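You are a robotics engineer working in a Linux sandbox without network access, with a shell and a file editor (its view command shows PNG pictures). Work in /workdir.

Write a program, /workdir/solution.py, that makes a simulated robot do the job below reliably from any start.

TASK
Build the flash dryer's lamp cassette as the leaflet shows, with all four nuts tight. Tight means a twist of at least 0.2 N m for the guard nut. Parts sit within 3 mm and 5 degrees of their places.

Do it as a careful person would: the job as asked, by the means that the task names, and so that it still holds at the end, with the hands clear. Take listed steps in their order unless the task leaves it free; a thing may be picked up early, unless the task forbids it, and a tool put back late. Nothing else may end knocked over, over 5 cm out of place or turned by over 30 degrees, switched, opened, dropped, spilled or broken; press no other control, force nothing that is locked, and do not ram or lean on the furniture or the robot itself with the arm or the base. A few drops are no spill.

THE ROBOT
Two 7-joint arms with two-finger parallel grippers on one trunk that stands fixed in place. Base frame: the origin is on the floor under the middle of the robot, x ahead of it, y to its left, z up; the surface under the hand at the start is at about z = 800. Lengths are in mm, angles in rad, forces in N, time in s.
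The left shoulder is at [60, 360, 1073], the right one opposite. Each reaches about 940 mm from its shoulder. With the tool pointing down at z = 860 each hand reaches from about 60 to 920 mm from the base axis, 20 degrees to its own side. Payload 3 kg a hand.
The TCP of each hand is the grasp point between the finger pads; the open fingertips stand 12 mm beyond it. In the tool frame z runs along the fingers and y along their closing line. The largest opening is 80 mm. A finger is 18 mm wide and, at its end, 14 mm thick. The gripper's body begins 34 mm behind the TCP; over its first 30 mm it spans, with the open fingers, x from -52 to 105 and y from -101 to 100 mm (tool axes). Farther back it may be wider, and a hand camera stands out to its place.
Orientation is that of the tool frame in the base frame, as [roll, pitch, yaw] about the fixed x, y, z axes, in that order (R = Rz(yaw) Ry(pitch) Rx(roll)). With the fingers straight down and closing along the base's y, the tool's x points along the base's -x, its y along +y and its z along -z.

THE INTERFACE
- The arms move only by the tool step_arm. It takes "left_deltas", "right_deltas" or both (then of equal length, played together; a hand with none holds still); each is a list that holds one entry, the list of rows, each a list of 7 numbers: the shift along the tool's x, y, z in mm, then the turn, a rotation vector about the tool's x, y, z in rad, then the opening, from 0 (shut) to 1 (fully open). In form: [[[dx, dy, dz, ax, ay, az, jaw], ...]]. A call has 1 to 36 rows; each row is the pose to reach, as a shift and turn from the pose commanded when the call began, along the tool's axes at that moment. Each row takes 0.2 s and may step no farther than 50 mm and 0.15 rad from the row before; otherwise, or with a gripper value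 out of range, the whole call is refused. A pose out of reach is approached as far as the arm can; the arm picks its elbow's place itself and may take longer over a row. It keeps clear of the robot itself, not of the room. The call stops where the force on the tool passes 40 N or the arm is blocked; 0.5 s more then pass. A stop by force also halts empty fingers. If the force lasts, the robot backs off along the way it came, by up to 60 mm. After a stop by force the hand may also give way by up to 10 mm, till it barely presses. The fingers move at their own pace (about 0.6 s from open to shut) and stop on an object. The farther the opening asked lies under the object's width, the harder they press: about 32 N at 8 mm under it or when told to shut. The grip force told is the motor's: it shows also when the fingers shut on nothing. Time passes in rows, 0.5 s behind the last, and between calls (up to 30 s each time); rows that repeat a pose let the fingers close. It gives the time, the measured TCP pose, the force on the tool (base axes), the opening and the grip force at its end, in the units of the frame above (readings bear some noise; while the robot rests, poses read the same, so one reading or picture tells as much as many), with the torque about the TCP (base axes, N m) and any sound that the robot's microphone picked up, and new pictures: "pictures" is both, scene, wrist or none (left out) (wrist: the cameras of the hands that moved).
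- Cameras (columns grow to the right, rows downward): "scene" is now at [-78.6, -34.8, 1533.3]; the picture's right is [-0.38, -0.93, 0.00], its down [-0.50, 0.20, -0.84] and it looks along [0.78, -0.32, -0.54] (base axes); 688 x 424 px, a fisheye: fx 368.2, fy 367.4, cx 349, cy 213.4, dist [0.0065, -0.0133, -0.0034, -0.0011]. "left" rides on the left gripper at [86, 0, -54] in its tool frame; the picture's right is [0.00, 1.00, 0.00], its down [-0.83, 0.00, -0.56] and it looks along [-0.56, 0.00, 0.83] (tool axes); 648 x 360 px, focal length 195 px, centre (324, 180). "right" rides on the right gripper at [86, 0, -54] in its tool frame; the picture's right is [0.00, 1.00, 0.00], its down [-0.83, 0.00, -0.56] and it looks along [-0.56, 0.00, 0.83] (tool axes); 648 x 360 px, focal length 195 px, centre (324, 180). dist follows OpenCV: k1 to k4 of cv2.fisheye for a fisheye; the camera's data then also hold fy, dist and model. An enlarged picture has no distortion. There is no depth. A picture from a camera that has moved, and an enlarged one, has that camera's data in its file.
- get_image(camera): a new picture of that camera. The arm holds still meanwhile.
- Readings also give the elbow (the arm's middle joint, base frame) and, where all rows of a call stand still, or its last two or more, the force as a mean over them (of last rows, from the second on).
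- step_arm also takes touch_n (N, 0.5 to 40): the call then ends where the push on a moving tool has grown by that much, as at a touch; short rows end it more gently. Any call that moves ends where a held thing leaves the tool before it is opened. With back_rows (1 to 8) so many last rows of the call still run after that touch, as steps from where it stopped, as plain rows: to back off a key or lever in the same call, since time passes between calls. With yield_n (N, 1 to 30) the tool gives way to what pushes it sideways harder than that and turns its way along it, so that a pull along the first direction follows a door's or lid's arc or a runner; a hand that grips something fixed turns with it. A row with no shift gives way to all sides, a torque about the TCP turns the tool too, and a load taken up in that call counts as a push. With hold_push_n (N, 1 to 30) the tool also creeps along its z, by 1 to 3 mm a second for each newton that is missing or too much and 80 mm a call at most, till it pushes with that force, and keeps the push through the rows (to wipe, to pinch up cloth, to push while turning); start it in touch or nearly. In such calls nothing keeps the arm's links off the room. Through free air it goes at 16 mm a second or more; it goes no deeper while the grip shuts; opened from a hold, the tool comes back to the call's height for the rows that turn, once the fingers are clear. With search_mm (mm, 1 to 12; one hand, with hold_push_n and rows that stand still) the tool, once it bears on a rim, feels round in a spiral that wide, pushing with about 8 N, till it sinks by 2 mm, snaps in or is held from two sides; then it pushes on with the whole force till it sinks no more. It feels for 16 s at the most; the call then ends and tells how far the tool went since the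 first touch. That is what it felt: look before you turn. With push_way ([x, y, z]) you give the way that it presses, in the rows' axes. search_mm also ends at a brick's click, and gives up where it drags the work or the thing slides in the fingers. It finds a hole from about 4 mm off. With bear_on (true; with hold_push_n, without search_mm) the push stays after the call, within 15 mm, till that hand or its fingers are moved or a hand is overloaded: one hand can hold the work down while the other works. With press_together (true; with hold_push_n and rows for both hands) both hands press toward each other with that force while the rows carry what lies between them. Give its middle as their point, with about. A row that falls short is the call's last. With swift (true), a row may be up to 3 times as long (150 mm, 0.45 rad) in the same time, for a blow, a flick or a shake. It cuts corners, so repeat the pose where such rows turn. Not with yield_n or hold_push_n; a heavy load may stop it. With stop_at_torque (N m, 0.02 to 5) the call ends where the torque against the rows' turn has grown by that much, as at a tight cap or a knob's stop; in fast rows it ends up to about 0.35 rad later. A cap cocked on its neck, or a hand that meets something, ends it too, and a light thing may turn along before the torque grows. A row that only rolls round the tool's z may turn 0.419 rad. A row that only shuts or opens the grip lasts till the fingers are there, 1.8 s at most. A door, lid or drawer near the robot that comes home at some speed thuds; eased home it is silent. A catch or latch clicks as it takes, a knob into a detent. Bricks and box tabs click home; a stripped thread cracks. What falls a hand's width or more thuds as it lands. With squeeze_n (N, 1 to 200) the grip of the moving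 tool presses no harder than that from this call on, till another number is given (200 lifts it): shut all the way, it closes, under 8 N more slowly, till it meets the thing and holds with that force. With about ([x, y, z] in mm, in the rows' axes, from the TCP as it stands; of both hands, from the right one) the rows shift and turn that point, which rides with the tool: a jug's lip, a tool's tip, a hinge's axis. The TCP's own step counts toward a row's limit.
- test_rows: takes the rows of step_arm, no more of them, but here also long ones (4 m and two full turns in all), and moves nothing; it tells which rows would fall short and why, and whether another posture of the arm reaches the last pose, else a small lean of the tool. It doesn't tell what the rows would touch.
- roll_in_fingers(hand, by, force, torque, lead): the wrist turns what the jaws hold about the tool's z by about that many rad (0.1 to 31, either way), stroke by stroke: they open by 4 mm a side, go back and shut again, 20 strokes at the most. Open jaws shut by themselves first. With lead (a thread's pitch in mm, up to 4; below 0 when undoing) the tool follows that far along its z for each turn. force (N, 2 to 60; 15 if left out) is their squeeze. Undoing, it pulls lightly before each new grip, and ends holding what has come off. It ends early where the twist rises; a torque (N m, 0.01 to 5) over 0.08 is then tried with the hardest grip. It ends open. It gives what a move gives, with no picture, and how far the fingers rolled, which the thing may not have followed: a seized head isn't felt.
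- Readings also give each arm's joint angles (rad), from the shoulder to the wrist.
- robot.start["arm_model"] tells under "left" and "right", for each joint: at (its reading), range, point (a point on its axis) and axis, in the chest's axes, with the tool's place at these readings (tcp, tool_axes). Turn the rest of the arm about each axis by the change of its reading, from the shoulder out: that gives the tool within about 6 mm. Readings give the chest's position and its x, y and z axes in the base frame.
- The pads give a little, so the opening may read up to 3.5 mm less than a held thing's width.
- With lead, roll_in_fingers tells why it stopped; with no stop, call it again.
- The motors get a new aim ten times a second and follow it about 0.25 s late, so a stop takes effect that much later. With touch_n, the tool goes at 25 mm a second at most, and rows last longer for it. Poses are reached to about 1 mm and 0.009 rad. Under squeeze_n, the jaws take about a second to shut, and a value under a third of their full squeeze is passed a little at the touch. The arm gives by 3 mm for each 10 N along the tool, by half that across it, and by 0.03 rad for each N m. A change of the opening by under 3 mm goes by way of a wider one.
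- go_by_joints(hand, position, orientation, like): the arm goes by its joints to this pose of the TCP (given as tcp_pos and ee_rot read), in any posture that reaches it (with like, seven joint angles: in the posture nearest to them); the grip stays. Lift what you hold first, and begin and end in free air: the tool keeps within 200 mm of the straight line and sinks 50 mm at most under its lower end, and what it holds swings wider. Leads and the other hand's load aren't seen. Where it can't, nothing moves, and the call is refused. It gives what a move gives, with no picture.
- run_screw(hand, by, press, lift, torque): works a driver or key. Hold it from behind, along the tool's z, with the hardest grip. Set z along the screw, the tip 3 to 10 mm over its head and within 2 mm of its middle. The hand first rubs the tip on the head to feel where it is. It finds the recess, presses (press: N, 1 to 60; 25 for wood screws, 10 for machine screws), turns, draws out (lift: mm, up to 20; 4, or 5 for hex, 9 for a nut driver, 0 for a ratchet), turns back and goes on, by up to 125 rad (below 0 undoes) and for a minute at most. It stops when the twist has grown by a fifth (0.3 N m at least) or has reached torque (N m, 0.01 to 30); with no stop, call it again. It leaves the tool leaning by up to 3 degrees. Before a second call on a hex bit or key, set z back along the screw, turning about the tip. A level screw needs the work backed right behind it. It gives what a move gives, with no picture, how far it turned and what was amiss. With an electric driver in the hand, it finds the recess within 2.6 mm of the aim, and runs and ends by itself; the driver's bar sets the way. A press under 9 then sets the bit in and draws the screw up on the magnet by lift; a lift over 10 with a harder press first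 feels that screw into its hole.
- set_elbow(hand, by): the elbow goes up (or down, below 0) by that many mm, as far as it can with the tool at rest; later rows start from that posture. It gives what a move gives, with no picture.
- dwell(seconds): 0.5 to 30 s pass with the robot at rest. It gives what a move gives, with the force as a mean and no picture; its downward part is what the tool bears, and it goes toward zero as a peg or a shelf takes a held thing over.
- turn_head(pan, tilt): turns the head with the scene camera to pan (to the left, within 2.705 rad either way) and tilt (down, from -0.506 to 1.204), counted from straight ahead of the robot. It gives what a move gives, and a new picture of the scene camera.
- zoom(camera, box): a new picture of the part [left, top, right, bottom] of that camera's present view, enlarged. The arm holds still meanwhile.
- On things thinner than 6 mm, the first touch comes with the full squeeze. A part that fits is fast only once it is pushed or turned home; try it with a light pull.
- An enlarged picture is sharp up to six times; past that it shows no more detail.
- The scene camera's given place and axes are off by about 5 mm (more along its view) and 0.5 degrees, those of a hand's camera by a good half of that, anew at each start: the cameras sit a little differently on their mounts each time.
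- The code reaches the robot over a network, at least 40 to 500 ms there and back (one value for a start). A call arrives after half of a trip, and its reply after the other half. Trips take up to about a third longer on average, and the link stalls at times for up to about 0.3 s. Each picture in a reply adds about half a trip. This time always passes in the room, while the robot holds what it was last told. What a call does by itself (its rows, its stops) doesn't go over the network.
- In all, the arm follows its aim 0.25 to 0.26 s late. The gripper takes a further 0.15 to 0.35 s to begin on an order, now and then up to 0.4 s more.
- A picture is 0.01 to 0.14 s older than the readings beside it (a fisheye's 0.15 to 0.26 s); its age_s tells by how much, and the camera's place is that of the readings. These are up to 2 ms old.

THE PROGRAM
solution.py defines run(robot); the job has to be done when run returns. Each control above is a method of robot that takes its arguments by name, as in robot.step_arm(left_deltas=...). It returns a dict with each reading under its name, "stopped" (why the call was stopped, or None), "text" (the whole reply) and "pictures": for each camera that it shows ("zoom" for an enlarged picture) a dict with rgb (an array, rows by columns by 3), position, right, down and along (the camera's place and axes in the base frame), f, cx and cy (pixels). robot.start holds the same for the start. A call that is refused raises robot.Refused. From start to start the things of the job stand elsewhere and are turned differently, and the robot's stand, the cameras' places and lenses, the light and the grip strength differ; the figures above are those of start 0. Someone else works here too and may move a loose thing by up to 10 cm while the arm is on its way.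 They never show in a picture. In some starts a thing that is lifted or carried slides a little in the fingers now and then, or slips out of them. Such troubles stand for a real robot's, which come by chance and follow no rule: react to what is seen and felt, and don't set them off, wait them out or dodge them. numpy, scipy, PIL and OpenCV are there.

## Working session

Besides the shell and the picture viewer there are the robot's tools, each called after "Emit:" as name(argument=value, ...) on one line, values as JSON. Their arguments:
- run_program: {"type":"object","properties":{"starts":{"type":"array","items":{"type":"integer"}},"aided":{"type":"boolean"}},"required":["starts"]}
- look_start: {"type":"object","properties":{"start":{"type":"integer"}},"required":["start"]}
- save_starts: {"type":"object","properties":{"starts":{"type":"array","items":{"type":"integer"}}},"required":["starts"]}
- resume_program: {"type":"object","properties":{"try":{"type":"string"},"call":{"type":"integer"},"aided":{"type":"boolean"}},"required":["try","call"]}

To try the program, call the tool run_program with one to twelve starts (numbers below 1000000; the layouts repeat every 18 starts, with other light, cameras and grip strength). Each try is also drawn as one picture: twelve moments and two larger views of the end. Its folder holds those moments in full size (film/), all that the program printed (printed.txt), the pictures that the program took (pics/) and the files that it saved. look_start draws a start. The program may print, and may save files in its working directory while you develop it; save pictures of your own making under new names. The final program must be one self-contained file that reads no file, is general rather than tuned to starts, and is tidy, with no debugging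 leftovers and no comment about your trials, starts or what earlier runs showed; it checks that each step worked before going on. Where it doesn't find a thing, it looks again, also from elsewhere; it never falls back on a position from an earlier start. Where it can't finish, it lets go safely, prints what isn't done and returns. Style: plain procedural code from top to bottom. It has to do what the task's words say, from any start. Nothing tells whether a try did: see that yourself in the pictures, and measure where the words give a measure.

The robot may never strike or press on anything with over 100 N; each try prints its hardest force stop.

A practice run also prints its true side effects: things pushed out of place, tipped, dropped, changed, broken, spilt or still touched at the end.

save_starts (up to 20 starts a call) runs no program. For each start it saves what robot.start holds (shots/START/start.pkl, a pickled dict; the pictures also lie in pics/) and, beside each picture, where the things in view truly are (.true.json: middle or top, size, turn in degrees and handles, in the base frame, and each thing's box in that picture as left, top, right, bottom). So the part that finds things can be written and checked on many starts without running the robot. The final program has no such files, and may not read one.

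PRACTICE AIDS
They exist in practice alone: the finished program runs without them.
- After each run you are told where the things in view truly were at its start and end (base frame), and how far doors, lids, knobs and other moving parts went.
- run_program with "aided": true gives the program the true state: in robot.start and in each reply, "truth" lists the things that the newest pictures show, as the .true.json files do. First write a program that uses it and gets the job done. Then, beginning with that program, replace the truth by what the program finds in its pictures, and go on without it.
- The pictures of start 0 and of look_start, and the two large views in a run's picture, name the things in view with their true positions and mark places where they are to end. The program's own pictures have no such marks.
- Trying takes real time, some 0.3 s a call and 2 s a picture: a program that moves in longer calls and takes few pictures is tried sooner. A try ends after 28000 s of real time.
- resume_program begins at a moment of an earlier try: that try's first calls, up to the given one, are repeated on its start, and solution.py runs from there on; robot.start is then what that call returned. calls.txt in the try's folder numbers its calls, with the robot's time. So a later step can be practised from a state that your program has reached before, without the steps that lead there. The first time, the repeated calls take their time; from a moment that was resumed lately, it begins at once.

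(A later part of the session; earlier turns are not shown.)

```bash
cd /workdir && cat src/a_geom.py src/b_models.py src/c_fit.py
```

```text
"""Build the lamp cassette: saddles, lamps, keeper bars, guard, nuts.

Lengths are in mm, angles in rad. A pose is a 4 x 4 matrix in the base frame.
Parts are found by fitting the edges of their models to the pictures.
"""
import itertools

import cv2
import numpy as np
from scipy.spatial.transform import Rotation

X, Y, UP = np.eye(3)
DEG = np.pi / 180


# ---------------------------------------------------------------- poses

def pose(place=(0, 0, 0), turn=(0, 0, 0)):
    """The pose with this place and this rotation vector."""
    T = np.eye(4)
    T[:3, :3] = cv2.Rodrigues(np.array(turn, float))[0]
    T[:3, 3] = place
    return T


def pose_of_axes(place, y, z):
    """The pose with this z axis, and its y axis as near to y as it can be."""
    z = unit(z)
    x = unit(np.cross(y, z))
    T = np.eye(4)
    T[:3] = np.column_stack([x, np.cross(z, x), z, place])
    return T


def unit(v):
    v = np.asarray(v, float)
    return v / np.maximum(np.linalg.norm(v, axis=-1, keepdims=True), 1e-9)


def inverse(T):
    return np.linalg.inv(T)


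def carry(T, points):
    return np.asarray(points, float) @ T[:3, :3].T + T[:3, 3]


def shifted(T, by):
    return pose(by) @ T


def raised(T, by):
    return shifted(T, by * UP)


def turned(T, turn, about=None):
    """T turned by a rotation vector of the base frame, about a point or its own place."""
    about = T[:3, 3] if about is None else about
    return pose(about, turn) @ shifted(T, -about)


def turn_of(T):
    return Rotation.from_matrix(T[:3, :3]).as_rotvec()


def yaw_of(T):
    return np.arctan2(T[1, 0], T[0, 0])


def angle_between(a, b):
    return np.arccos(np.clip(unit(a) @ unit(b), -1, 1))


def wrapped(angle):
    return (angle + np.pi) % (2 * np.pi) - np.pi


def turn_between(A, B):
    return np.linalg.norm(turn_of(inverse(A) @ B))


def righting(T):
    """The least turn that sets one of a pose's axes upright."""
    axis = T[:3, abs(T[2, :3]).argmax()]
    axis = axis * np.sign(axis[2])
    return unit(np.cross(axis, UP)) * angle_between(axis, UP)


def distance(A, B):
    return np.linalg.norm(A[:3, 3] - B[:3, 3])


def turns_about(axis, degrees):
    return np.array([pose(turn=angle * DEG * axis) for angle in degrees])


def products(first, second):
    """Each pose of the first list times each of the second."""
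    return (np.array(first)[:, None] @ second).reshape(-1, 4, 4)


def between(A, B, share):
    """The pose at this share of the straight way from A to B."""
    T = A @ pose(turn=share * turn_of(inverse(A) @ B))
    T[:3, 3] = A[:3, 3] + share * (B[:3, 3] - A[:3, 3])
    return T


# ---------------------------------------------------------------- models

def block(x, y, z):
    """A box, given by its span along each axis."""
    return np.sort(np.array([x, y, z], float), axis=1).T


def span(middle, width):
    return middle - width / 2, middle + width / 2


def rod(start, end, radius):
    return np.array(start, float), np.array(end, float), radius


def loop(corners):
    corners = np.array(corners, float)
    return list(zip(corners, np.roll(corners, -1, axis=0)))


def prism_lines(corners, along):
    corners = np.array(corners, float)
    return loop(corners) + loop(corners + along) + [(c, c + along) for c in corners]


def block_lines(box):
    (x0, y0, z0), (x1, y1, z1) = box
    return prism_lines([(x0, y0, z0), (x1, y0, z0), (x1, y1, z0), (x0, y1, z0)], (0, 0, z1 - z0))


def ring(middle, axis, radius, count=24):
    axes = pose_of_axes(middle, np.roll(axis, 1), axis)
    a = np.arange(count) * 2 * np.pi / count
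    return carry(axes, radius * np.column_stack([np.cos(a), np.sin(a), 0 * a]))


def along_lines(lines, step):
    """Points spread along the lines, and the line's direction at each."""
    points, ways = [np.zeros((0, 3))], [np.zeros((0, 3))]
    for a, b in lines:
        count = max(1, round(np.linalg.norm(b - a) / step))
        points.append(a + np.outer((np.arange(count) + 0.5) / count, b - a))
        ways.append(np.tile(unit(b - a), (count, 1)))
    return np.vstack(points), np.vstack(ways)


def model(lines=(), blocks=(), rods=(), step=1.5, flank_step=None):
    """Sharp edges to look for, and solids that hide edges and stand in the hand's way."""
    points, ways = along_lines(lines, step)
    outline = [line for box in blocks for line in block_lines(box)]
    for start, end, radius in rods:
        outline += prism_lines(ring(start, unit(end - start), radius, 12), end - start)
    skin = np.vstack([along_lines(outline, 2)[0], [start for start, _ in outline]])
    return dict(points=points, ways=ways, blocks=list(blocks), rods=list(rods), step=step,
                flank_step=flank_step or step, skin=skin, radius=np.linalg.norm(skin, axis=1).max())


def cloud(blocks, step):
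    """Points all over the faces of some boxes."""
    faces = []
    for low, high in blocks:
        lines = [np.linspace(a, b, int((b - a) / step) + 2) for a, b in zip(low, high)]
        grid = np.array(list(itertools.product(*lines)))
        faces.append(grid[((grid == low) | (grid == high)).any(1)])
    return np.vstack(faces)


def first_hit(shape, points, way):
    """At which share of its way from each point a ray meets the model's solids (inf: never)."""
    hit = np.full(len(points), np.inf)
    steep = np.where(abs(way) < 1e-9, 1e-9, way).T
    spans = []
    for low, high in shape["blocks"]:
        a, b = (low + 0.1 - points).T / steep, (high - 0.1 - points).T / steep
        spans.append((np.minimum(a, b, order="C").max(0), np.maximum(a, b, order="C").min(0)))
    for start, end, radius in shape["rods"]:
        axis, length = unit(end - start), np.linalg.norm(end - start)
        at, rate = (points - start) @ axis, way @ axis + 1e-9
        off, drift = points - start - np.outer(at, axis), way - np.outer(rate, axis)
        square = (drift * drift).sum(1) + 1e-9
        nearest = -(off * drift).sum(1) / square
        half = nearest ** 2 - ((off * off).sum(1) - (0.98 * radius - 0.1) ** 2) / square
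        half = np.sqrt(np.maximum(half, 0))
        a, b = (0.1 - at) / rate, (length - 0.1 - at) / rate
        spans.append((np.maximum(nearest - half, np.minimum(a, b)), np.minimum(nearest + half, np.maximum(a, b))))
    for enter, leave in spans:
        enter = np.maximum(enter, 0)
        hit = np.where(enter < np.minimum(leave, 1), np.minimum(hit, enter), hit)
    return hit


def disc(radius):
    return cv2.getStructuringElement(cv2.MORPH_ELLIPSE, (2 * radius + 1, 2 * radius + 1))


# The bench frame lies in the middle of the cassette's plate, on its top face.
BOARD_TOP, TABLE_TOP, TABLE_HEIGHT = -8.0, -20.0, 800.0
PITCH, ROW = 38.0, 88.0
TAB_TOP, POST_TOP, STUD_TOP = 8.3, 24.2, 49.4
LANES = [k * PITCH for k in (1.5, 0.5, -0.5, -1.5)]
CORNERS = [(ROW, ROW), (-ROW, -ROW), (ROW, -ROW), (-ROW, ROW)]
BOARD = block((-161.3, 178), (-388, 388), (TABLE_TOP, BOARD_TOP))
TABLE = block((-206, 600), (-494, 494), (TABLE_TOP - 20, TABLE_TOP))


def cassette_model():
    plate = block((-104, 104), (-114, 114), (BOARD_TOP, 0))
    lines = block_lines(plate)[4:8] + block_lines(block((-78, 78), (-72, 72), (0, 0)))[:4]
    blocks, rods = [], []
    for side in (-1, 1):
        blocks.append(block((96 * side, 104 * side), (-70, 70), (0, 11.2)))
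        blocks += [block(span(x, 11.8), span(ROW * side, 3.4), (0, TAB_TOP)) for x in LANES]
    lines += [line for box in blocks for line in block_lines(box)]
    for x, y in CORNERS:
        corners = [(x + 7 * np.cos(a), y + 7 * np.sin(a), 0) for a in np.arange(6) * np.pi / 3]
        lines += prism_lines(corners, (0, 0, POST_TOP)) + loop(ring((x, y, STUD_TOP), UP, 2.1, 6))
        rods.append(rod((x, y, POST_TOP), (x, y, STUD_TOP), 3))
        blocks += [block(span(x, a), span(y, b), (0, POST_TOP)) for a, b in ((7, 12.1), (12, 3.5))]
    return model(lines, blocks + [plate], rods, step=2.5)


def jig_model():
    """The table and the board with its corner stops, lamp rack and rests for the bars."""
    blocks = [BOARD]
    for a, b in itertools.product((-1, 1), repeat=2):
        blocks.append(block((79 * a, 114.5 * a), (114.5 * b, 124.5 * b), (BOARD_TOP, -1)))
        blocks.append(block((104.5 * a, 114.5 * a), (89 * b, 114.5 * b), (BOARD_TOP, -1)))
        blocks.append(block(span(-128, 26), span(260 * a + 60 * b, 8), (BOARD_TOP, 0)))
    for y in (260 - ROW, 260 + ROW):
        blocks.append(block((29, 167), span(y, 10), (BOARD_TOP, 4)))
        blocks += [block(span(98 + x + d, 6), span(y, 10), (4, 10)) for x in LANES for d in (-8.7, 8.7)]
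    return model([line for box in blocks for line in block_lines(box)[4:8]], blocks + [TABLE], step=3)


def saddle_model():
    """The groove runs along x; the slot for the tab lies across it, underneath. The edges are rounded off."""
    edge = 11.7
    profile = [(-edge, -edge), (edge, -edge), (edge, edge), (5.5, edge), (5.4, 0.8), (-5.4, 0.8), (-5.5, edge),
               (-edge, edge)]
    lines = prism_lines([(-9.95, y, z) for y, z in profile], (19.9, 0, 0))
    lines += block_lines(block((-2.4, 2.4), (-6.7, 6.7), (-12, 0)))[:4]
    blocks = [block((-10, 10), y, (-12, top)) for y, top in (((-12, 12), 0.8), ((5.4, 12), 12), ((-12, -5.4), 12))]
    return model(lines, blocks)


def lamp_model():
    """The ends get more points than the flanks, since they alone tell the place along the lamp."""
    lines = [line for at in (-100, -76.3, 76.3, 100) for line in loop(ring(at * X, X, 4.9, 32))]
    rods = [rod(-75.5 * X, 75.5 * X, 6.2), rod(75.5 * X, 100 * X, 4.9), rod(-100 * X, -75.5 * X, 4.9)]
    return model(lines, rods=rods, step=1, flank_step=3)


def bar_model():
    body = block((-100, 100), (-9, 9), (-5, 5))
    holes = [line for x in (-ROW, ROW) for z in (-5, 5) for line in loop(ring((x, 0, z), UP, 3.7, 16))]
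    return model(block_lines(body + [[0.2], [-0.2]]) + holes, [body], step=2.5)


def guard_model():
    """The rails run along x, the wires and the handle along y."""
    blocks = [block((-100, 100), span(y, 18), (-10, -2)) for y in (-ROW, ROW)]
    blocks += [block(span(k * PITCH, 4), (-79, 79), (-6, -2)) for k in (-2, -1, 1, 2)]
    blocks.append(block((-6, 6), (-79, 79), (-10, 10)))
    holes = [line for x, y in CORNERS for line in loop(ring((x, y, -2), UP, 4, 16))]
    return model([line for box in blocks for line in block_lines(box)] + holes, blocks, step=4)


def nut_model():
    """A knurled head above a narrower collar."""
    rims = ((8, 13, 40), (-3, 13, 40), (-8, 9.5, 28), (8, 3.2, 12), (-8, 3.2, 12))
    lines = [line for z, radius, count in rims for line in loop(ring(z * UP, UP, radius, count))]
    return model(lines, rods=[rod(-3 * UP, 8 * UP, 13), rod(-8 * UP, -3 * UP, 9.5)])


def leaflet_model():
    """The frame lies in the middle of the lower edge, with z up the sheet."""
    sheet = block((0, 4), (-210, 210), (0, 300))
    return model(loop([(0, -210, 0), (0, 210, 0), (0, 210, 300), (0, -210, 300)]), [sheet], step=6)


def finger_blocks(gap):
    steps = (((-7, 12), 0, 14.5, 18), ((-14, -7), 5, 20, 19), ((-36, -14), 5, 26, 21))
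    return [block(span(0, width), (side * (gap / 2 + inner), side * (gap / 2 + outer)), z)
            for side in (-1, 1) for z, inner, outer, width in steps]


HAND_BLOCKS = [block((-22, 22), (-101, 101), (-60, -34)), block((-32, 32), (-104, 104), (-125, -60)),
               block((-53, -28), (-22, 22), (-90, -44)), block((66, 108), (-15, 15), (-85, -44)),
               block((30, 70), (-7, 7), (-100, -68))]
CASSETTE, JIG, BOARD_ALONE, LEAFLET = cassette_model(), jig_model(), model(blocks=[BOARD]), leaflet_model()
SHAPES = dict(saddle=saddle_model(), lamp=lamp_model(), bar=bar_model(), guard=guard_model(), nut=nut_model())
HALF_TURNS = turns_about(UP, (0, 180))
SYMMETRIES = dict(saddle=HALF_TURNS, guard=HALF_TURNS, nut=turns_about(UP, range(0, 360, 10)),
                  bar=products(HALF_TURNS, turns_about(X, (0, 180))),
                  lamp=products(HALF_TURNS, turns_about(X, np.arange(0, 360, 2.5))))

# The parts' places in the bench frame, in the leaflet's order, and how far each part slides down to get there.
SEATS = ([("saddle", pose((x, y, 12), 90 * DEG * UP)) for y in (ROW, -ROW) for x in LANES]
         + [("lamp", pose((x, 0, 17.8), 90 * DEG * UP)) for x in LANES]
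         + [("bar", pose((0, y, 29.1))) for y in (ROW, -ROW)]
         + [("guard", pose((0, 0, 44.1)))]
         + [("nut", pose((x, y, 50))) for x, y in CORNERS])
ENTRY = dict(saddle=8.3, lamp=11.2, bar=25.3, guard=15.3, nut=7.4)
THREAD = 6.2


# ---------------------------------------------------------------- fitting models to pictures

def project(view, points):
    """Pixel positions (array indices) of points of the base frame."""
    local = (np.asarray(points, float) - view["pose"][:3, 3]) @ view["pose"][:3, :3]
    return view["centre"] + view["f"] * local[..., :2] / np.maximum(local[..., 2:], 1.0)


def pixels_per_mm(view, point):
    return view["f"] / max((point - view["pose"][:3, 3]) @ view["pose"][:3, 2], 1.0)


def own_edges(shape, eye):
    """The edge points that a model shows to the eye, one to a spot, with their directions (model's frame)."""
    flanks = []
    for start, end, radius in shape["rods"]:
        axis = unit(end - start)
        off = eye - start - axis * ((eye - start) @ axis)
        lean = min(radius / max(np.linalg.norm(off), 1e-6), 1.0)
        for side in (-1, 1):
            out = radius * (lean * unit(off) + side * np.sqrt(1 - lean ** 2) * np.cross(axis, unit(off)))
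            flanks.append((start + out, end + out))
    points, ways = along_lines(flanks, shape["flank_step"])
    points, ways = np.vstack([shape["points"], points]), np.vstack([shape["ways"], ways])
    shown = np.flatnonzero(np.isinf(first_hit(shape, points + unit(eye - points), eye - points)))
    sight = pose_of_axes(eye, (0.5, 0.8, 0.3), eye)[:3, :2] * np.linalg.norm(eye)
    spots = np.floor(unit(points[shown] - eye) @ sight / shape["step"]) @ (1, 1e4)
    shown = np.sort(shown[np.unique(spots, return_index=True)[1]])
    return points[shown], ways[shown]


def hidden(points, eye, things):
    """Which points lie behind one of the things (pairs of model and pose)."""
    behind = np.zeros(len(points), bool)
    for shape, T in things:
        local = carry(inverse(T), points)
        way = carry(inverse(T), eye) - local
        near = np.linalg.norm(np.cross(local, unit(way)), axis=1) < shape["radius"]
        if near.any():
            behind[near] |= np.isfinite(first_hit(shape, local[near], way[near]))
    return behind


def in_picture(view, pixels):
    height, width = view["rgb"].shape[:2]
    return (pixels > 3).all(-1) & (pixels < (width - 4, height - 4)).all(-1)


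def shown_edges(view, shape, T, others=()):
    """The model's edge points that lie in the picture, behind neither the hand nor other things."""
    eye = view["pose"][:3, 3]
    points, ways = own_edges(shape, carry(inverse(T), eye))
    placed = carry(T, points)
    shown = in_picture(view, project(view, placed))
    shown[shown] = ~hidden(placed[shown], eye, [*view["fingers"], *others])
    return points[shown], ways[shown]


def edge_pixels(view, T, points, ways):
    """Where edge points fall in the picture, and the direction across the edge there."""
    pixels = project(view, carry(T, points))
    along = unit(project(view, carry(T, points + 0.1 * ways)) - pixels)
    return pixels, along[:, ::-1] * (-1, 1)


def gradients(view, blur, linear=False):
    """Slopes along columns and rows of the picture's log colours, or of its light itself."""
    if (blur, linear) not in view["slopes"]:
        smooth = cv2.GaussianBlur(view["rgb"].astype(np.float32) ** (2 if linear else 1), (0, 0), blur)
        smooth = smooth if linear else np.log(smooth + 25)
        view["slopes"][blur, linear] = [cv2.Scharr(smooth, cv2.CV_32F, *d, scale=1 / 32) for d in ((1, 0), (0, 1))]
    return view["slopes"][blur, linear]


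def to_keep(views):
    """Copies of views without the bulky slopes that were worked out for them."""
    return [dict(view, slopes={}) for view in views]


def sample(image, pixels):
    pixels = pixels.astype(np.float32)
    return cv2.remap(image, pixels[..., 0], pixels[..., 1], cv2.INTER_LINEAR)


def edge_strength(view, pixels, across, linear):
    """How strong an edge of the given direction is at pixels (edge points x trials x 2)."""
    gx, gy = (sample(g, pixels) for g in gradients(view, 1.0, linear))
    nx, ny = across.astype(np.float32).T[:, :, None, None]
    with_it, against = gx * nx + gy * ny, gy * nx - gx * ny
    size = np.sqrt(np.einsum("ijk,ijk->ij", with_it, with_it))
    return np.maximum(size - 1.5 * np.sqrt(np.einsum("ijk,ijk->ij", against, against)), 0)


def match_edges(view, shape, T, reach, others, exact):
    """Pair the model's edge points with the picture's edges within reach (mm) of them.

    Log colours tell which edge it is. The light itself tells its exact place, since lenses blur that evenly.
    """
    points, ways = shown_edges(view, shape, T, others)
    if len(points) == 0:
        return dict(points=points, found=np.zeros((0, 2)), across=np.zeros((0, 2)), weight=np.zeros(0), reach=1)
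    pixels, across = edge_pixels(view, T, points, ways)
    reach = max(2.0, reach * pixels_per_mm(view, carry(T, points.mean(0))))
    steps, each = np.arange(-int(reach) - 3, int(reach) + 4), np.arange(len(points))
    trials = pixels[:, None] + steps[:, None] * across[:, None]
    strength, light = (edge_strength(view, trials, across, linear) for linear in (False, exact))
    middle = strength[:, 3:-3]
    merit = (middle >= strength[:, 2:-4]) * (middle > strength[:, 4:-2]) * middle / (middle + 0.04)
    best = (merit * np.exp(-(steps[3:-3] / reach) ** 2)).argmax(1)
    top = best + 3
    for _ in range(2):
        top = top + np.argmax([light[each, top + k] for k in (-1, 0, 1)], axis=0) - 1
    left, middle, right = (light[each, top + k] for k in (-1, 0, 1))
    offset = steps[top] + np.clip(0.5 * (right - left) / np.maximum(2 * middle - left - right, 1e-6), -0.5, 0.5)
    return dict(points=points, found=pixels + offset[:, None] * across, across=across, weight=merit[each, best],
                reach=reach)


def misses(view, T, match):
    return ((project(view, carry(T, match["points"])) - match["found"]) * match["across"]).sum(1)


def adjust(scene_at, leeway, reaches, others=()):
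    """Find the numbers x for which the (view, model, pose) triples of scene_at(x) fit best.

    leeway tells how far each number is expected to lie from zero.
    """
    leeway = np.array(leeway, float)
    x = np.zeros(len(leeway))
    for reach in reaches:
        matches = [match_edges(view, shape, T, reach, others, True) for view, shape, T in scene_at(x)]
        weight = np.concatenate([m["weight"] for m in matches])
        scale = np.concatenate([np.full(len(m["weight"]), 0.3 * m["reach"]) for m in matches])

        def all_misses(x):
            return np.concatenate([misses(view, T, m) for (view, _, T), m in zip(scene_at(x), matches)])

        start = all_misses(x)
        slope = np.column_stack([(all_misses(x + 0.01 * d) - start) / 0.01 for d in np.diag(leeway)])
        step = np.zeros(len(x))
        for _ in range(6):
            trust = weight / (scale ** 2 + (start + slope @ step) ** 2) / 4
            step = -np.linalg.solve(slope.T * trust @ slope + np.eye(len(x)), slope.T * trust @ start + x / leeway)
        x = x + step * leeway
    return x


def agreement(views, shape, T, others=(), within=0.5):
    """The share of the model's visible edges that the pictures show, and their number."""
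    hits = []
    for view in views:
        match = match_edges(view, shape, T, 2 * within, others, False)
        hits.append((abs(misses(view, T, match)) < match["reach"] / 2) * np.minimum(match["weight"] / 0.3, 1))
    hits = np.concatenate(hits)
    return hits.sum() / max(len(hits), 1), len(hits)


def refine(views, shape, T, leeway, reaches, others=(), frame=None):
    """The pose near T that fits the pictures; leeway is for shifts and turns along a frame's or the base's axes."""
    frame = pose(T[:3, 3]) if frame is None else frame
    inside = inverse(frame) @ T

    def moved(x):
        return frame @ pose(x[:3], x[3:]) @ inside

    return moved(adjust(lambda x: [(view, shape, moved(x)) for view in views], leeway, reaches, others))


def edge_maps(view, spread):
    """For each of 12 directions, how clear an edge (0 to 255) lies within spread pixels."""
    if ("maps", spread) not in view["slopes"]:
        gx, gy = gradients(view, 1.0 if spread < 4 else 2.0)
        xx, xy, yy = (gx * gx).sum(2), (gx * gy).sum(2), (gy * gy).sum(2)
        turns = [(float(np.cos(a)), float(np.sin(a))) for a in np.arange(12) * np.pi / 12]
        sizes = [np.sqrt(abs(c * c * xx + 2 * c * s * xy + s * s * yy)) for c, s in turns]
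        maps = [np.maximum(sizes[k] - 1.5 * sizes[k - 6], 0) for k in range(12)]
        maps = [cv2.dilate((255 * m / (m + 0.02)).astype(np.uint8), disc(spread // 2)) for m in maps]
        view["slopes"]["maps", spread] = np.array([cv2.GaussianBlur(m, (0, 0), 0.3 + spread / 4) for m in maps])
    return view["slopes"]["maps", spread]


def search(views, shape, poses, shifts, slack, others=()):
    """Each pose at its best shift, the best fit first. Edges may lie about slack mm off."""
    results = []
    maps = [edge_maps(view, int(slack * pixels_per_mm(view, poses[0][:3, 3]))) for view in views]
    for T in poses:
        score = np.zeros(len(shifts))
        for view, clear in zip(views, maps):
            points, ways = shown_edges(view, shape, T, others)
            across = edge_pixels(view, T, points[::2], ways[::2])[1]
            direction = np.round(np.arctan2(across[:, 1], across[:, 0]) * 12 / np.pi).astype(int) % 12
            pixels = project(view, carry(T, points[::2]) + shifts[:, None]) + 0.5
            pixels = np.clip(pixels, 0, (clear.shape[2] - 1, clear.shape[1] - 1)).astype(int)
            score += (clear[direction, pixels[..., 1], pixels[..., 0]] / 255 - 0.3).sum(1)
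        results.append((score.max(), shifted(T, shifts[score.argmax()])))
    return [T for _, T in sorted(results, key=lambda result: -result[0])]


def lattice(*axes):
    """All sums of whole multiples of steps; each axis is a step and the largest multiple."""
    counts = itertools.product(*[range(-count, count + 1) for _, count in axes])
    return np.array(list(counts)) @ np.array([step for step, _ in axes], float)
```

```bash
cd /workdir && cat src/d_world.py src/e_arm.py
```

```text
# ---------------------------------------------------------------- the height map

MAP_CORNER, MAP_SIZE = np.array([-330.0, -620.0]), (850, 1240)


def cells_of(job, points):
    """The cells of the height map (1 mm each) under the points."""
    cells = np.round(points[..., :2] - job["bench"][:2, 3] - MAP_CORNER).astype(int)
    return np.clip(cells[..., 0], 0, MAP_SIZE[0] - 1), np.clip(cells[..., 1], 0, MAP_SIZE[1] - 1)


def level(job, above_plate):
    return job["bench"][2, 3] + above_plate


def stamp(job, heights, shape, T):
    """Raise the height map to the top of a thing."""
    rows, columns = cells_of(job, carry(T, shape["skin"]))
    window = np.s_[rows.min():rows.max() + 1, columns.min():columns.max() + 1]
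    flat = np.mgrid[window].reshape(2, -1).T + job["bench"][:2, 3] + MAP_CORNER
    sky = carry(inverse(T), np.column_stack([flat, np.full(len(flat), level(job, 400))]))
    top = level(job, 400) - 500 * first_hit(shape, sky, np.tile(-500 * T[2, :3], (len(sky), 1)))
    heights[window] = np.maximum(heights[window], top.reshape(heights[window].shape))


def fixed_heights(job):
    """The height map of the bench without any parts."""
    heights = np.full(MAP_SIZE, level(job, -100), np.float32)
    for box in JIG["blocks"]:
        stamp(job, heights, model(blocks=[box]), job["bench"])
    stamp(job, heights, CASSETTE, job["bench"])
    stamp(job, heights, LEAFLET, job["leaflet"])
    return heights


def terrain(job, *without):
    """The height map with all known parts but these. Its widened copies are kept with it."""
    heights = job["fixed"].copy()
    for part in job["parts"]:
        if not any(part is other for other in without):
            stamp(job, heights, SHAPES[part["kind"]], part["pose"])
    return {0: heights}


def headroom(job, ground, points, margin):
    """How far each point lies over the ground, once that is widened (or narrowed) by margin."""
    if margin not in ground:
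        ground[margin] = (cv2.dilate if margin > 0 else cv2.erode)(ground[0], disc(abs(margin)))
    return points[..., 2] - ground[margin][cells_of(job, points)]


def obstacles(job, near, without=None):
    """The known things that could hide something at this pose."""
    things = [(SHAPES[part["kind"]], part["pose"]) for part in job["parts"] if part is not without]
    things += [(CASSETTE, job["bench"]), (BOARD_ALONE, job["bench"])]
    return [(shape, T) for shape, T in things if distance(T, near) < shape["radius"] + 130]


def rests_along(job, ground, shape, T, eye):
    """The poses on the line of sight at which a model rests on the ground, the lowest first."""
    way = (T[:3, 3] - eye) / (T[2, 3] - eye[2])
    skin = carry(T, shape["skin"])
    rises = np.arange(level(job, TABLE_TOP), level(job, 60), 0.5) - skin[:, 2].min()
    free = (headroom(job, ground, skin + rises[:, None, None] * way, -3) > -0.3).all(1)
    rests = free & ~np.append(False, free[:-1])
    return [shifted(T, rise * way) for rise in rises[rests]] or [T]


# ---------------------------------------------------------------- finding the parts

COUNTS = dict(guard=1, bar=2, lamp=4, nut=4, saddle=8)
SMALL = ("saddle", "nut")
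CORES = dict({kind: cloud([box + [[1], [-1]] for box in shape["blocks"]], 5)
              for kind, shape in SHAPES.items() if shape["blocks"]},
             lamp=0.7 * SHAPES["lamp"]["skin"], nut=0.7 * SHAPES["nut"]["skin"])
GRID = 2.0
FLAT, FREE = (3, 3, 1e-3, 1e-5, 1e-5, 0.15), (3, 3, 3, 0.2, 0.2, 0.2)


def tints(rgb):
    """Log brightness, redness and blueness."""
    red, green, blue = np.moveaxis(np.log(rgb.astype(np.float32) + 6), -1, 0)
    return np.stack([green, red - green, blue - green], -1)


def likeness(kind, tint):
    """From 0 to 1, how much a tint, taken against the board's, is that of a kind of thing."""
    light, red, blue = np.moveaxis(tint, -1, 0)
    if kind == "plate":
        tests = [(-0.17 - red) / 0.05, (blue - 0.24) / 0.05, (light + 0.5) / 0.15]
    elif kind == "guard":
        tests = [(blue - 0.13) / 0.07, (0.1 - abs(red + 0.14)) / 0.04, (light + 0.8) / 0.2]
    elif kind == "bar":
        tests = [(-0.7 - light) / 0.3, blue / 0.15]
    elif kind == "lamp":
        tests = [(red - 0.25) / 0.15, (blue + 2.2 * red) / 0.2]
    elif kind == "nut":
        tests = [(-blue - 1.6 * red - 0.12) / 0.15, (red + 0.15) / 0.05]
    else:
        tests = [(light - 0.18) / 0.25, (blue - 0.1) / 0.07]
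    return np.clip(np.min(tests, axis=0), 0, 1)


def top_view(views, corner, size, z):
    """The level plane at z as the views show it: its points, their tints, and which are seen."""
    flat = np.moveaxis(np.mgrid[0:size[0]:GRID, 0:size[1]:GRID], 0, -1) + corner
    points = np.dstack([flat, np.full(flat.shape[:2], z)])
    rgb, seen = np.zeros(points.shape, np.uint8), np.zeros(flat.shape[:2], bool)
    for view in views:
        pixels = project(view, points)
        inside = in_picture(view, pixels)
        rgb[inside] = sample(cv2.GaussianBlur(view["rgb"], (0, 0), 1), pixels)[inside]
        seen |= inside
    return points, tints(rgb), seen


def stencil(boxes, yaw, rim):
    """A filter that answers 1 to filled rectangles (x and y spans) with an empty rim around them."""
    half = int((max(np.linalg.norm(np.abs(box).max(1)) for box in boxes) + rim) / GRID) + 1
    cells = np.moveaxis(np.mgrid[-half:half + 1, -half:half + 1], 0, -1) * GRID @ pose(turn=yaw * UP)[:2, :2]
    inside = np.zeros(cells.shape[:2], np.float32)
    for box in boxes:
        low, high = np.transpose(box)
        inside[((cells >= low) & (cells <= high)).all(-1)] = 1
    around = cv2.dilate(inside, disc(int(rim / GRID))) - cv2.dilate(inside, disc(int(rim / GRID / 2)))
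    return inside / inside.sum() - 0.7 * around / around.sum()


def best_fits(like, boxes, yaws, rim):
    """For each cell, the best answer of the stencil and the yaw that gives it."""
    answers = np.array([cv2.filter2D(like, -1, stencil(boxes, yaw, rim), borderType=cv2.BORDER_CONSTANT)
                        for yaw in yaws])
    return answers.max(0), np.asarray(yaws)[answers.argmax(0)]


def peak(values):
    return np.unravel_index(values.argmax(), values.shape)


def footprint(kind):
    """The rectangles that a part fills from above, the yaws to try, and the least answer worth a look."""
    if kind in SMALL:
        return [((-10, 10), (-10, 10))], [0.0], 0.07
    if kind == "lamp":
        return [((-76, 76), (-6, 6))], np.arange(0, 180, 3) * DEG, 0.3
    return [box.T[:2] for box in SHAPES[kind]["blocks"]], np.arange(0, 180, 3) * DEG, 0.3


def resting_turns(kind):
    """The ways in which a small part can lie on a flat surface, at all yaws."""
    if kind == "nut":
        lies = [((0, 0, 0), 15), ((180, 0, 0), 15)] + [((tilt, 0, 0), 360) for tilt in (20, 38, 57, 90, 120, 150)]
    else:
        lies = [((0, 0, 0), 180), ((180, 0, 0), 180), ((90, 0, 0), 360), ((0, 90, 0), 360)]
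    return [pose(turn=yaw * DEG * UP) @ pose(turn=np.array(tip) * DEG)
            for tip, whole in lies for yaw in range(0, whole, 15 if kind == "nut" else 10)]


def leaning_turns():
    """The ways in which a saddle can lean on an edge."""
    leans = [pose(turn=28 * DEG * axis) for axis in ring((0, 0, 0), UP, 1, 8)]
    return [lean @ T for lean in leans for T in resting_turns("saddle")[::2]]


def merit(views, shape, T, others):
    share, count = agreement(views, shape, T, others, 0.6)
    return (share - 0.5) * count


def best_refined(views, shape, poses, leeway, others):
    fits = [refine(views, shape, T, leeway, (2.5, 1.8, 1.2, 0.8), others) for T in poses]
    return max(fits, key=lambda T: merit(views, shape, T, others))


def showing(views, shape, T):
    return [view for view in views if in_picture(view, project(view, carry(T, shape["skin"]))).mean() > 0.15]


def fit_small(job, ground, views, kind, place):
    """The pose of a saddle or nut that is seen from one side near this place."""
    shape, eye = SHAPES[kind], views[0]["pose"][:3, 3]
    T = rests_along(job, ground, shape, pose(place), eye)[0]
    views = [min(views, key=lambda view: abs(project(view, place) - np.divide(view["rgb"].shape[1::-1], 2)).max())]
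    others = obstacles(job, T)
    sight = pose_of_axes(place, (0, 1, 0), place - eye)
    shifts = lattice((1.5 * sight[:3, 0], 9), (1.5 * sight[:3, 1], 7))
    found = search(views, shape, [T @ turn for turn in resting_turns(kind)], shifts, 1.2, others)
    T = best_refined(views, shape, found[:5], (3, 3, 1, 0.1, 0.1, 0.15), others)
    uneven = np.ptp(headroom(job, ground, T[:3, 3] + lattice((3 * X, 9), (3 * Y, 9)), 0)) > 3
    if kind == "saddle" and uneven and agreement(views, shape, T, others, 0.6)[0] < 0.85:
        shifts = lattice((1.5 * sight[:3, 0], 4), (1.5 * sight[:3, 1], 4))
        found = search(views, shape, [pose(T[:3, 3]) @ turn for turn in leaning_turns()], shifts, 1.6, others)
        T = best_refined(views, shape, found[:6] + [T], (3, 3, 1, 0.2, 0.2, 0.2), others)
    return best_refined(views, shape, rests_along(job, ground, shape, T, eye), FLAT, others)


def fit_long(job, ground, views, kind, place, yaw):
    """The pose of a lamp, a bar or the guard that is seen from one side near this place and yaw."""
    shape, eye, T = SHAPES[kind], views[0]["pose"][:3, 3], pose(place, yaw * UP)
    views, others = showing(views, shape, T), obstacles(job, T)
    if not views:
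        return T
    poses = [P for k in range(-3, 4) for P in rests_along(job, ground, shape, turned(T, k * DEG * UP), eye)]
    poses = products([T, *poses], turns_about(X, (0, 90) if kind == "bar" else (0,)))
    found = search(views, shape, poses, lattice((1.5 * T[:3, 0], 9), (1.5 * T[:3, 1], 7)), 1.2, others)
    T = best_refined(views, shape, found[:5], FLAT, others)
    return best_refined(views, shape, rests_along(job, ground, shape, T, eye), FLAT, others)


def board_tint(job, view):
    """The board's tint in a wide view. Other things are told by how their tints differ from it."""
    points, tint, seen = top_view([view], job["bench"][:2, 3] + BOARD[0, :2], np.ptp(BOARD, axis=0), level(job, -8))
    beside = abs(carry(inverse(job["bench"]), points)).max(2) > 130
    return np.median(tint[seen & beside], axis=0)


def colouring(views, kind, T, others):
    """How much the pictures have a part's colour where it would show."""
    likes = []
    for view in views:
        eye, points = view["pose"][:3, 3], carry(T, CORES[kind])
        pixels = project(view, points)
        shown = in_picture(view, pixels) & ~hidden(points, eye, [*view["fingers"], *others])
        likes += list(likeness(kind, tints(sample(view["rgb"], pixels[None])[0]) - view["board"])[shown])
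    return np.mean(likes) if likes else 0.0


def is_there(views, kind, T, others):
    """Whether the pictures show such a part at this pose, by its edges and its colour."""
    share, edges = agreement(views, SHAPES[kind], T, others, 0.8)
    coloured = colouring(views, kind, T, others)
    trace('   there?', kind, T, share, edges, coloured)
    if kind == "saddle":
        return (share - 0.45) * edges > 18
    return edges > 25 and share > 0.4 and coloured > 0.1


def find_parts(job, views):
    """Add the parts that these views, all from one place, show and that are not known yet."""
    points, tint, seen = top_view(views, job["bench"][:2, 3] + (-230, -520), (620, 1040), level(job, 4))
    eye, local = views[0]["pose"][:3, 3], carry(inverse(job["bench"]), points)
    tint -= views[0]["board"]
    shade = cv2.medianBlur(np.clip(-100 * tint[..., 0] * seen, 0, 50).astype(np.uint8), 31) / 100
    tint[..., 0] += 0.6 * shade
    on_table = eye + (points - eye) * (level(job, TABLE_TOP) - eye[2]) / (level(job, 4) - eye[2])
    seen &= (abs(local[..., 1]) < TABLE[1, 1]) & (local[..., 0] > TABLE[0, 0] - 10)

    def covered(shape, T):
        mask = hidden(on_table.reshape(-1, 3), eye, [(shape, T)]).reshape(seen.shape)
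        return cv2.dilate(mask.astype(np.uint8), disc(1)) > 0

    known = [(SHAPES[part["kind"]], part["pose"]) for part in job["parts"]]
    for shape, T in [(LEAFLET, job["leaflet"]), *views[0]["fingers"], *known]:
        seen &= ~covered(shape, T)
    for kind, count in COUNTS.items():
        boxes, yaws, least = footprint(kind)
        untried, answer, views = np.ones(seen.shape, bool), None, to_keep(views)
        for _ in range(count + 6):
            if len(parts_of(job, kind)) >= count:
                break
            if answer is None:
                answer, yaw = best_fits(likeness(kind, tint) * seen, boxes, yaws, 30 if kind in SMALL else 12)
            cell = peak(answer * untried)
            if answer[cell] < least:
                break
            untried &= np.linalg.norm(points - points[cell], axis=2) > 12
            if kind in SMALL:
                T = fit_small(job, terrain(job), views, kind, points[cell])
            else:
                T = fit_long(job, terrain(job), views, kind, points[cell], yaw[cell])
            if is_there(views, kind, T, obstacles(job, T)):
                job["parts"].append(dict(kind=kind, pose=T, views=to_keep(showing(views, SHAPES[kind], T)), tries=0))
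                seen, answer = seen & ~covered(SHAPES[kind], T), None


def parts_of(job, kind):
    return [part for part in job["parts"] if part["kind"] == kind]


def forget(job, part):
    job["parts"] = [other for other in job["parts"] if other is not part]


def sits_in(job, part, seat):
    """Whether a part is in this place. A nut is once it is started on its stud."""
    kind, off = seat[0], inverse(job["bench"] @ seat[1]) @ part["pose"]
    if kind != part["kind"] or np.hypot(*off[:2, 3]) > 2.8 or abs(off[2, 3]) > dict(saddle=2.2, nut=10).get(kind, 3.5):
        return False
    alike = SYMMETRIES[kind][(SYMMETRIES[kind] * off).sum((1, 2)).argmax()]
    return turn_between(off, alike) < (8 if kind == "nut" else 4) * DEG


def is_seated(job, part):
    return any(sits_in(job, part, seat) for seat in SEATS)


def open_seats(job):
    return [seat for seat in SEATS if not any(sits_in(job, part, seat) for part in job["parts"])]


def find_bench(view):
    """The rough pose of the cassette in a wide view, or None."""
    points, tint, seen = top_view([view], (350, -700), (750, 1400), TABLE_HEIGHT - TABLE_TOP)
    middle = seen & (abs(points[..., 0] - 700) < 180) & (abs(points[..., 1]) < 420)
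    warm = middle & (tint[..., 2] < np.median(tint[middle][:, 2]))
    frame = [((-104, 104), (74, 114)), ((-104, 104), (-114, -74)), ((80, 104), (-74, 74)), ((-104, -80), (-74, 74))]
    like = likeness("plate", tint - np.median(tint[warm], axis=0)) * seen
    answer, yaw = best_fits(like, frame, np.arange(-40, 41, 4) * DEG, 24)
    cell = peak(answer)
    trace('bench', answer[cell])
    if answer[cell] < 0.25:
        return None
    return refine([view], CASSETTE, pose(points[cell], yaw[cell] * UP), FLAT, (8, 6, 4, 3))


def find_leaflet(job, view):
    """The pose of the leaflet, which leans back behind the board, or None."""
    behind = [job["bench"] @ pose((270, 0, TABLE_TOP + 3), yaw * DEG * UP) @ pose(turn=(0, 29.4 * DEG, 0))
              for yaw in range(-30, 31, 2)]
    found = search([view], LEAFLET, behind, lattice(((6, 0, 0), 16), ((0, 6, 0), 30)), 7)
    fits = [refine([view], LEAFLET, T, (9, 9, 0.3, 0.003, 0.02, 0.05), (10, 6, 4, 2)) for T in found[:3]]
    T = max(fits, key=lambda T: agreement([view], LEAFLET, T, within=1.5)[0])
    trace('leaflet', agreement([view], LEAFLET, T, within=1.5), inverse(job['bench']) @ T)
    return T if agreement([view], LEAFLET, T, within=1.5)[0] > 0.5 else None


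# ---------------------------------------------------------------- the arms

SIDES = dict(left=1, right=-1)
DOWN = pose(turn=(0, np.pi, 0))
WIDEST, SHUT, FINGERTIP = 80.0, 0.0, 12.0
UPPER_ARM, FOREARM, WRIST_ASIDE, WRIST_BACK = 326.6, 392.8, 88.0, 207.0
FULL_STRETCH, MOST_TWIST, MOST_BEND = 715.0, 150 * DEG, 104 * DEG
FINGER_POINTS, HAND_POINTS = cloud(finger_blocks(0.01), 4.5), cloud(HAND_BLOCKS, 10)
WRIST_POINTS = np.vstack([ring((0, y, 0), (0, 1, 0), 58, 18) for y in range(-120, 121, 12)])
CLEARANCE = 20.0
PARKED_JOINTS = [-0.72, -0.3, 0.0, 2.4, 0.0, 1.1, -0.72]


def tool_pose(place, yaw=0.0, lean=(0, 0, 0)):
    """The tool pointing down with this yaw, then leaning by a level rotation vector."""
    return pose(place, lean) @ pose(turn=yaw * UP) @ DOWN


def pad_upward(T):
    """The steepest way up that runs along the finger pads."""
    return unit(UP - T[:3, 1] * T[2, 1])


def shoulder(job, hand):
    return np.add(job["readings"]["chest position"], (60, 360 * SIDES[hand], 0))


def arm_span(job, hand, tools):
    return tools[..., :3, 3] - WRIST_BACK * tools[..., :3, 2] - shoulder(job, hand)


def posture(job, hand, tools):
    """For tool poses: the arm's stretch, the last joint from the middle of its range, and the wrist's bend."""
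    x, y, z = np.einsum("...i,...ij->j...", arm_span(job, hand, tools), tools[..., :3, :3])
    out = np.hypot(x, y) - WRIST_ASIDE
    stretch = np.hypot(out, z)
    fold = np.arccos(np.clip((FOREARM ** 2 + stretch ** 2 - UPPER_ARM ** 2) / (2 * FOREARM * stretch), -1, 1))
    return stretch, wrapped(np.arctan2(-y, -x) + SIDES[hand] * np.pi / 4), np.arctan2(z, out) + fold


def strain(job, hand, tools):
    """How awkward tool poses are for an arm; inf for those it cannot take."""
    stretch, twist, bend = posture(job, hand, tools)
    lean = np.arccos(np.clip(-tools[..., 2, 2], -1, 1))
    cost = (lean / 0.5) ** 2 + np.maximum((stretch - FULL_STRETCH) / 20 + 1, 0) ** 2 + (twist / MOST_TWIST) ** 6
    possible = (stretch < FULL_STRETCH) & (abs(twist) < MOST_TWIST) & (bend < MOST_BEND) & (lean < 51 * DEG)
    return np.where(possible, cost, np.inf)


def room_for_hand(job, ground, hand, T, gap, margin=2):
    """The least height of fingers, hand and wrist over the ground."""
    outward = pose_of_axes(T[:3, 3], np.cross(T[:3, 2], arm_span(job, hand, T)), T[:3, 2])
    body = np.vstack([carry(T, HAND_POINTS), carry(outward, WRIST_POINTS - (WRIST_ASIDE, 0, WRIST_BACK))])
    fingers = carry(T, FINGER_POINTS + np.sign(FINGER_POINTS) * (0, gap / 2, 0))
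    return min(headroom(job, ground, fingers, margin).min(), headroom(job, ground, body, max(margin, 5)).min() - 2)


def call(job, control, **arguments):
    """Use one of the robot's controls and keep the readings."""
    reply = getattr(job["robot"], control)(**arguments)
    job["readings"].update(reply)
    trace_call(job, control, arguments, reply)
    return reply


def reading(job, hand, name):
    return np.array(job["readings"][hand + "_" + name])


def tool_now(job, hand):
    return pose(reading(job, hand, "tcp_pos"), Rotation.from_euler("xyz", reading(job, hand, "ee_rot")).as_rotvec())


def steps(A, B, stride):
    """The rows of the straight way from A to B."""
    count = int(max(distance(A, B) / stride, turn_between(A, B) / 0.12)) + 1
    return [between(A, B, k / count) for k in range(1, count + 1)]


def step_rows(job, hand, rows, opening=None, **options):
    """Run rows of shifts and turns. Tells whether the tool got through unstopped."""
    if opening is not None:
        job["openings"][hand] = opening
    rows = [[*map(float, row), job["openings"][hand] / WIDEST] for row in rows]
    return not call(job, "step_arm", **{hand + "_deltas": [rows]}, **options)["stopped"]


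def follow(job, hand, poses, opening=None, **options):
    """Move the tool through the poses, a row each. Tells whether it got through unstopped."""
    for first in range(0, len(poses), 36):
        rows = inverse(tool_now(job, hand)) @ poses[first:first + 36]
        if not step_rows(job, hand, [[*T[:3, 3], *turn_of(T)] for T in rows], opening, **options):
            return False
    return True


def set_fingers(job, hand, opening, **options):
    step_rows(job, hand, [np.zeros(6)], opening, **options)
    return reading(job, hand, "finger_gap")


def feel_to(job, hand, T, force=6.0):
    """Move slowly and straight to a pose. Tells whether the tool got there without a touch."""
    return follow(job, hand, steps(tool_now(job, hand), T, 5.0), touch_n=force)


def bearing(job, hand, T):
    """A tool pose as place, yaw and lean. The yaw counts whole turns as the wrist has to."""
    lean = unit(np.cross(-UP, T[:3, 2])) * angle_between(-UP, T[:3, 2])
    x, y, _ = arm_span(job, hand, T)
    rough = np.arctan2(y, x) + posture(job, hand, T)[1] - SIDES[hand] * np.pi / 4
    return np.array([*T[:3, 3], rough + wrapped(yaw_of(pose(turn=-lean) @ T @ DOWN) - rough), *lean])


def through(stops, stride=40.0):
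    """The rows that lead through some bearings."""
    tools = []
    for a, b in zip(stops, stops[1:]):
        way = b - a
        count = int(max(np.linalg.norm(way[:3]) / stride, (abs(way[3]) + np.linalg.norm(way[4:])) / 0.125)) + 1
        tools += [tool_pose(at[:3], at[3], at[4:]) for at in np.linspace(a, b, count + 1)[1:]]
    return tools


def safe_height(job, ground, hand, T):
    """How high the tool must be at this place for hand and load to pass over everything."""
    gap = max(job["openings"][hand], reading(job, hand, "finger_gap"))
    room = room_for_hand(job, ground, hand, T, gap, 12)
    if job["held"]:
        load = carry(T @ inverse(job["held"]["grip"]), SHAPES[job["held"]["kind"]]["skin"])
        room = min(room, headroom(job, ground, load, 12).min())
    return max(T[2, 3] + CLEARANCE - room, level(job, 50))


def travel(job, hand, goal, opening=None):
    """Take the tool over everything on the bench to the goal, or to a safe height above it."""
    if opening is not None:
        job["openings"][hand] = opening
    ground, now = terrain(job), tool_now(job, hand)
    ways = []
    for retreat in (0, 60, 120, 180):
        stops = np.array([bearing(job, hand, T) for T in (now, now, goal, goal)])
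        stops[1:3, 0] = np.minimum(stops[1:3, 0], stops[:, 0].max() - retreat)
        stops[:, 2] = np.maximum(stops[:, 2], max(safe_height(job, ground, hand, T) for T in through(stops, 16)))
        stretch, _, bend = np.max(posture(job, hand, np.array(through(stops))), axis=1)
        short = max(stretch - FULL_STRETCH, WRIST_BACK * (bend - MOST_BEND), 0)
        ways.append((stops[:, 2].mean() + retreat / 3 + 20 * short, stops))
    stops = min(ways, key=lambda way: way[0])[1]
    top, over = raised(now, stops[0, 2] - now[2, 3]), raised(goal, stops[3, 2] - goal[2, 3])
    end = raised(goal, max(safe_height(job, ground, hand, goal) - goal[2, 3], 0))
    trace('  travel', hand, now, '->', end, 'at', stops[:, 2], stops[:, 0])
    arrived = follow(job, hand, steps(now, top, 25) + through(stops) + steps(over, end, 20) + [end])
    return arrived and distance(tool_now(job, hand), end) < 12 and turn_between(tool_now(job, hand), end) < 0.1


def parking_pose(hand):
    return tool_pose((380, 640 * SIDES[hand], 1080))


def park(job, hand):
    """Take a hand that is high in the air to its side, with the elbow out of the scene camera's view."""
    T = parking_pose(hand)
    try:
        call(job, "go_by_joints", hand=hand, position=T[:3, 3].tolist(), like=PARKED_JOINTS,
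             orientation=Rotation.from_matrix(T[:3, :3]).as_euler("xyz").tolist())
    except job["robot"].Refused:
        follow(job, hand, through([bearing(job, hand, tool_now(job, hand)), bearing(job, hand, T)]))


def use_hand(job, hand):
    """Let this hand (or none) work over the bench; the other one waits at its side."""
    if job["hand"] not in (hand, None):
        travel(job, job["hand"], parking_pose(job["hand"]))
        park(job, job["hand"])
    job["hand"] = hand
```

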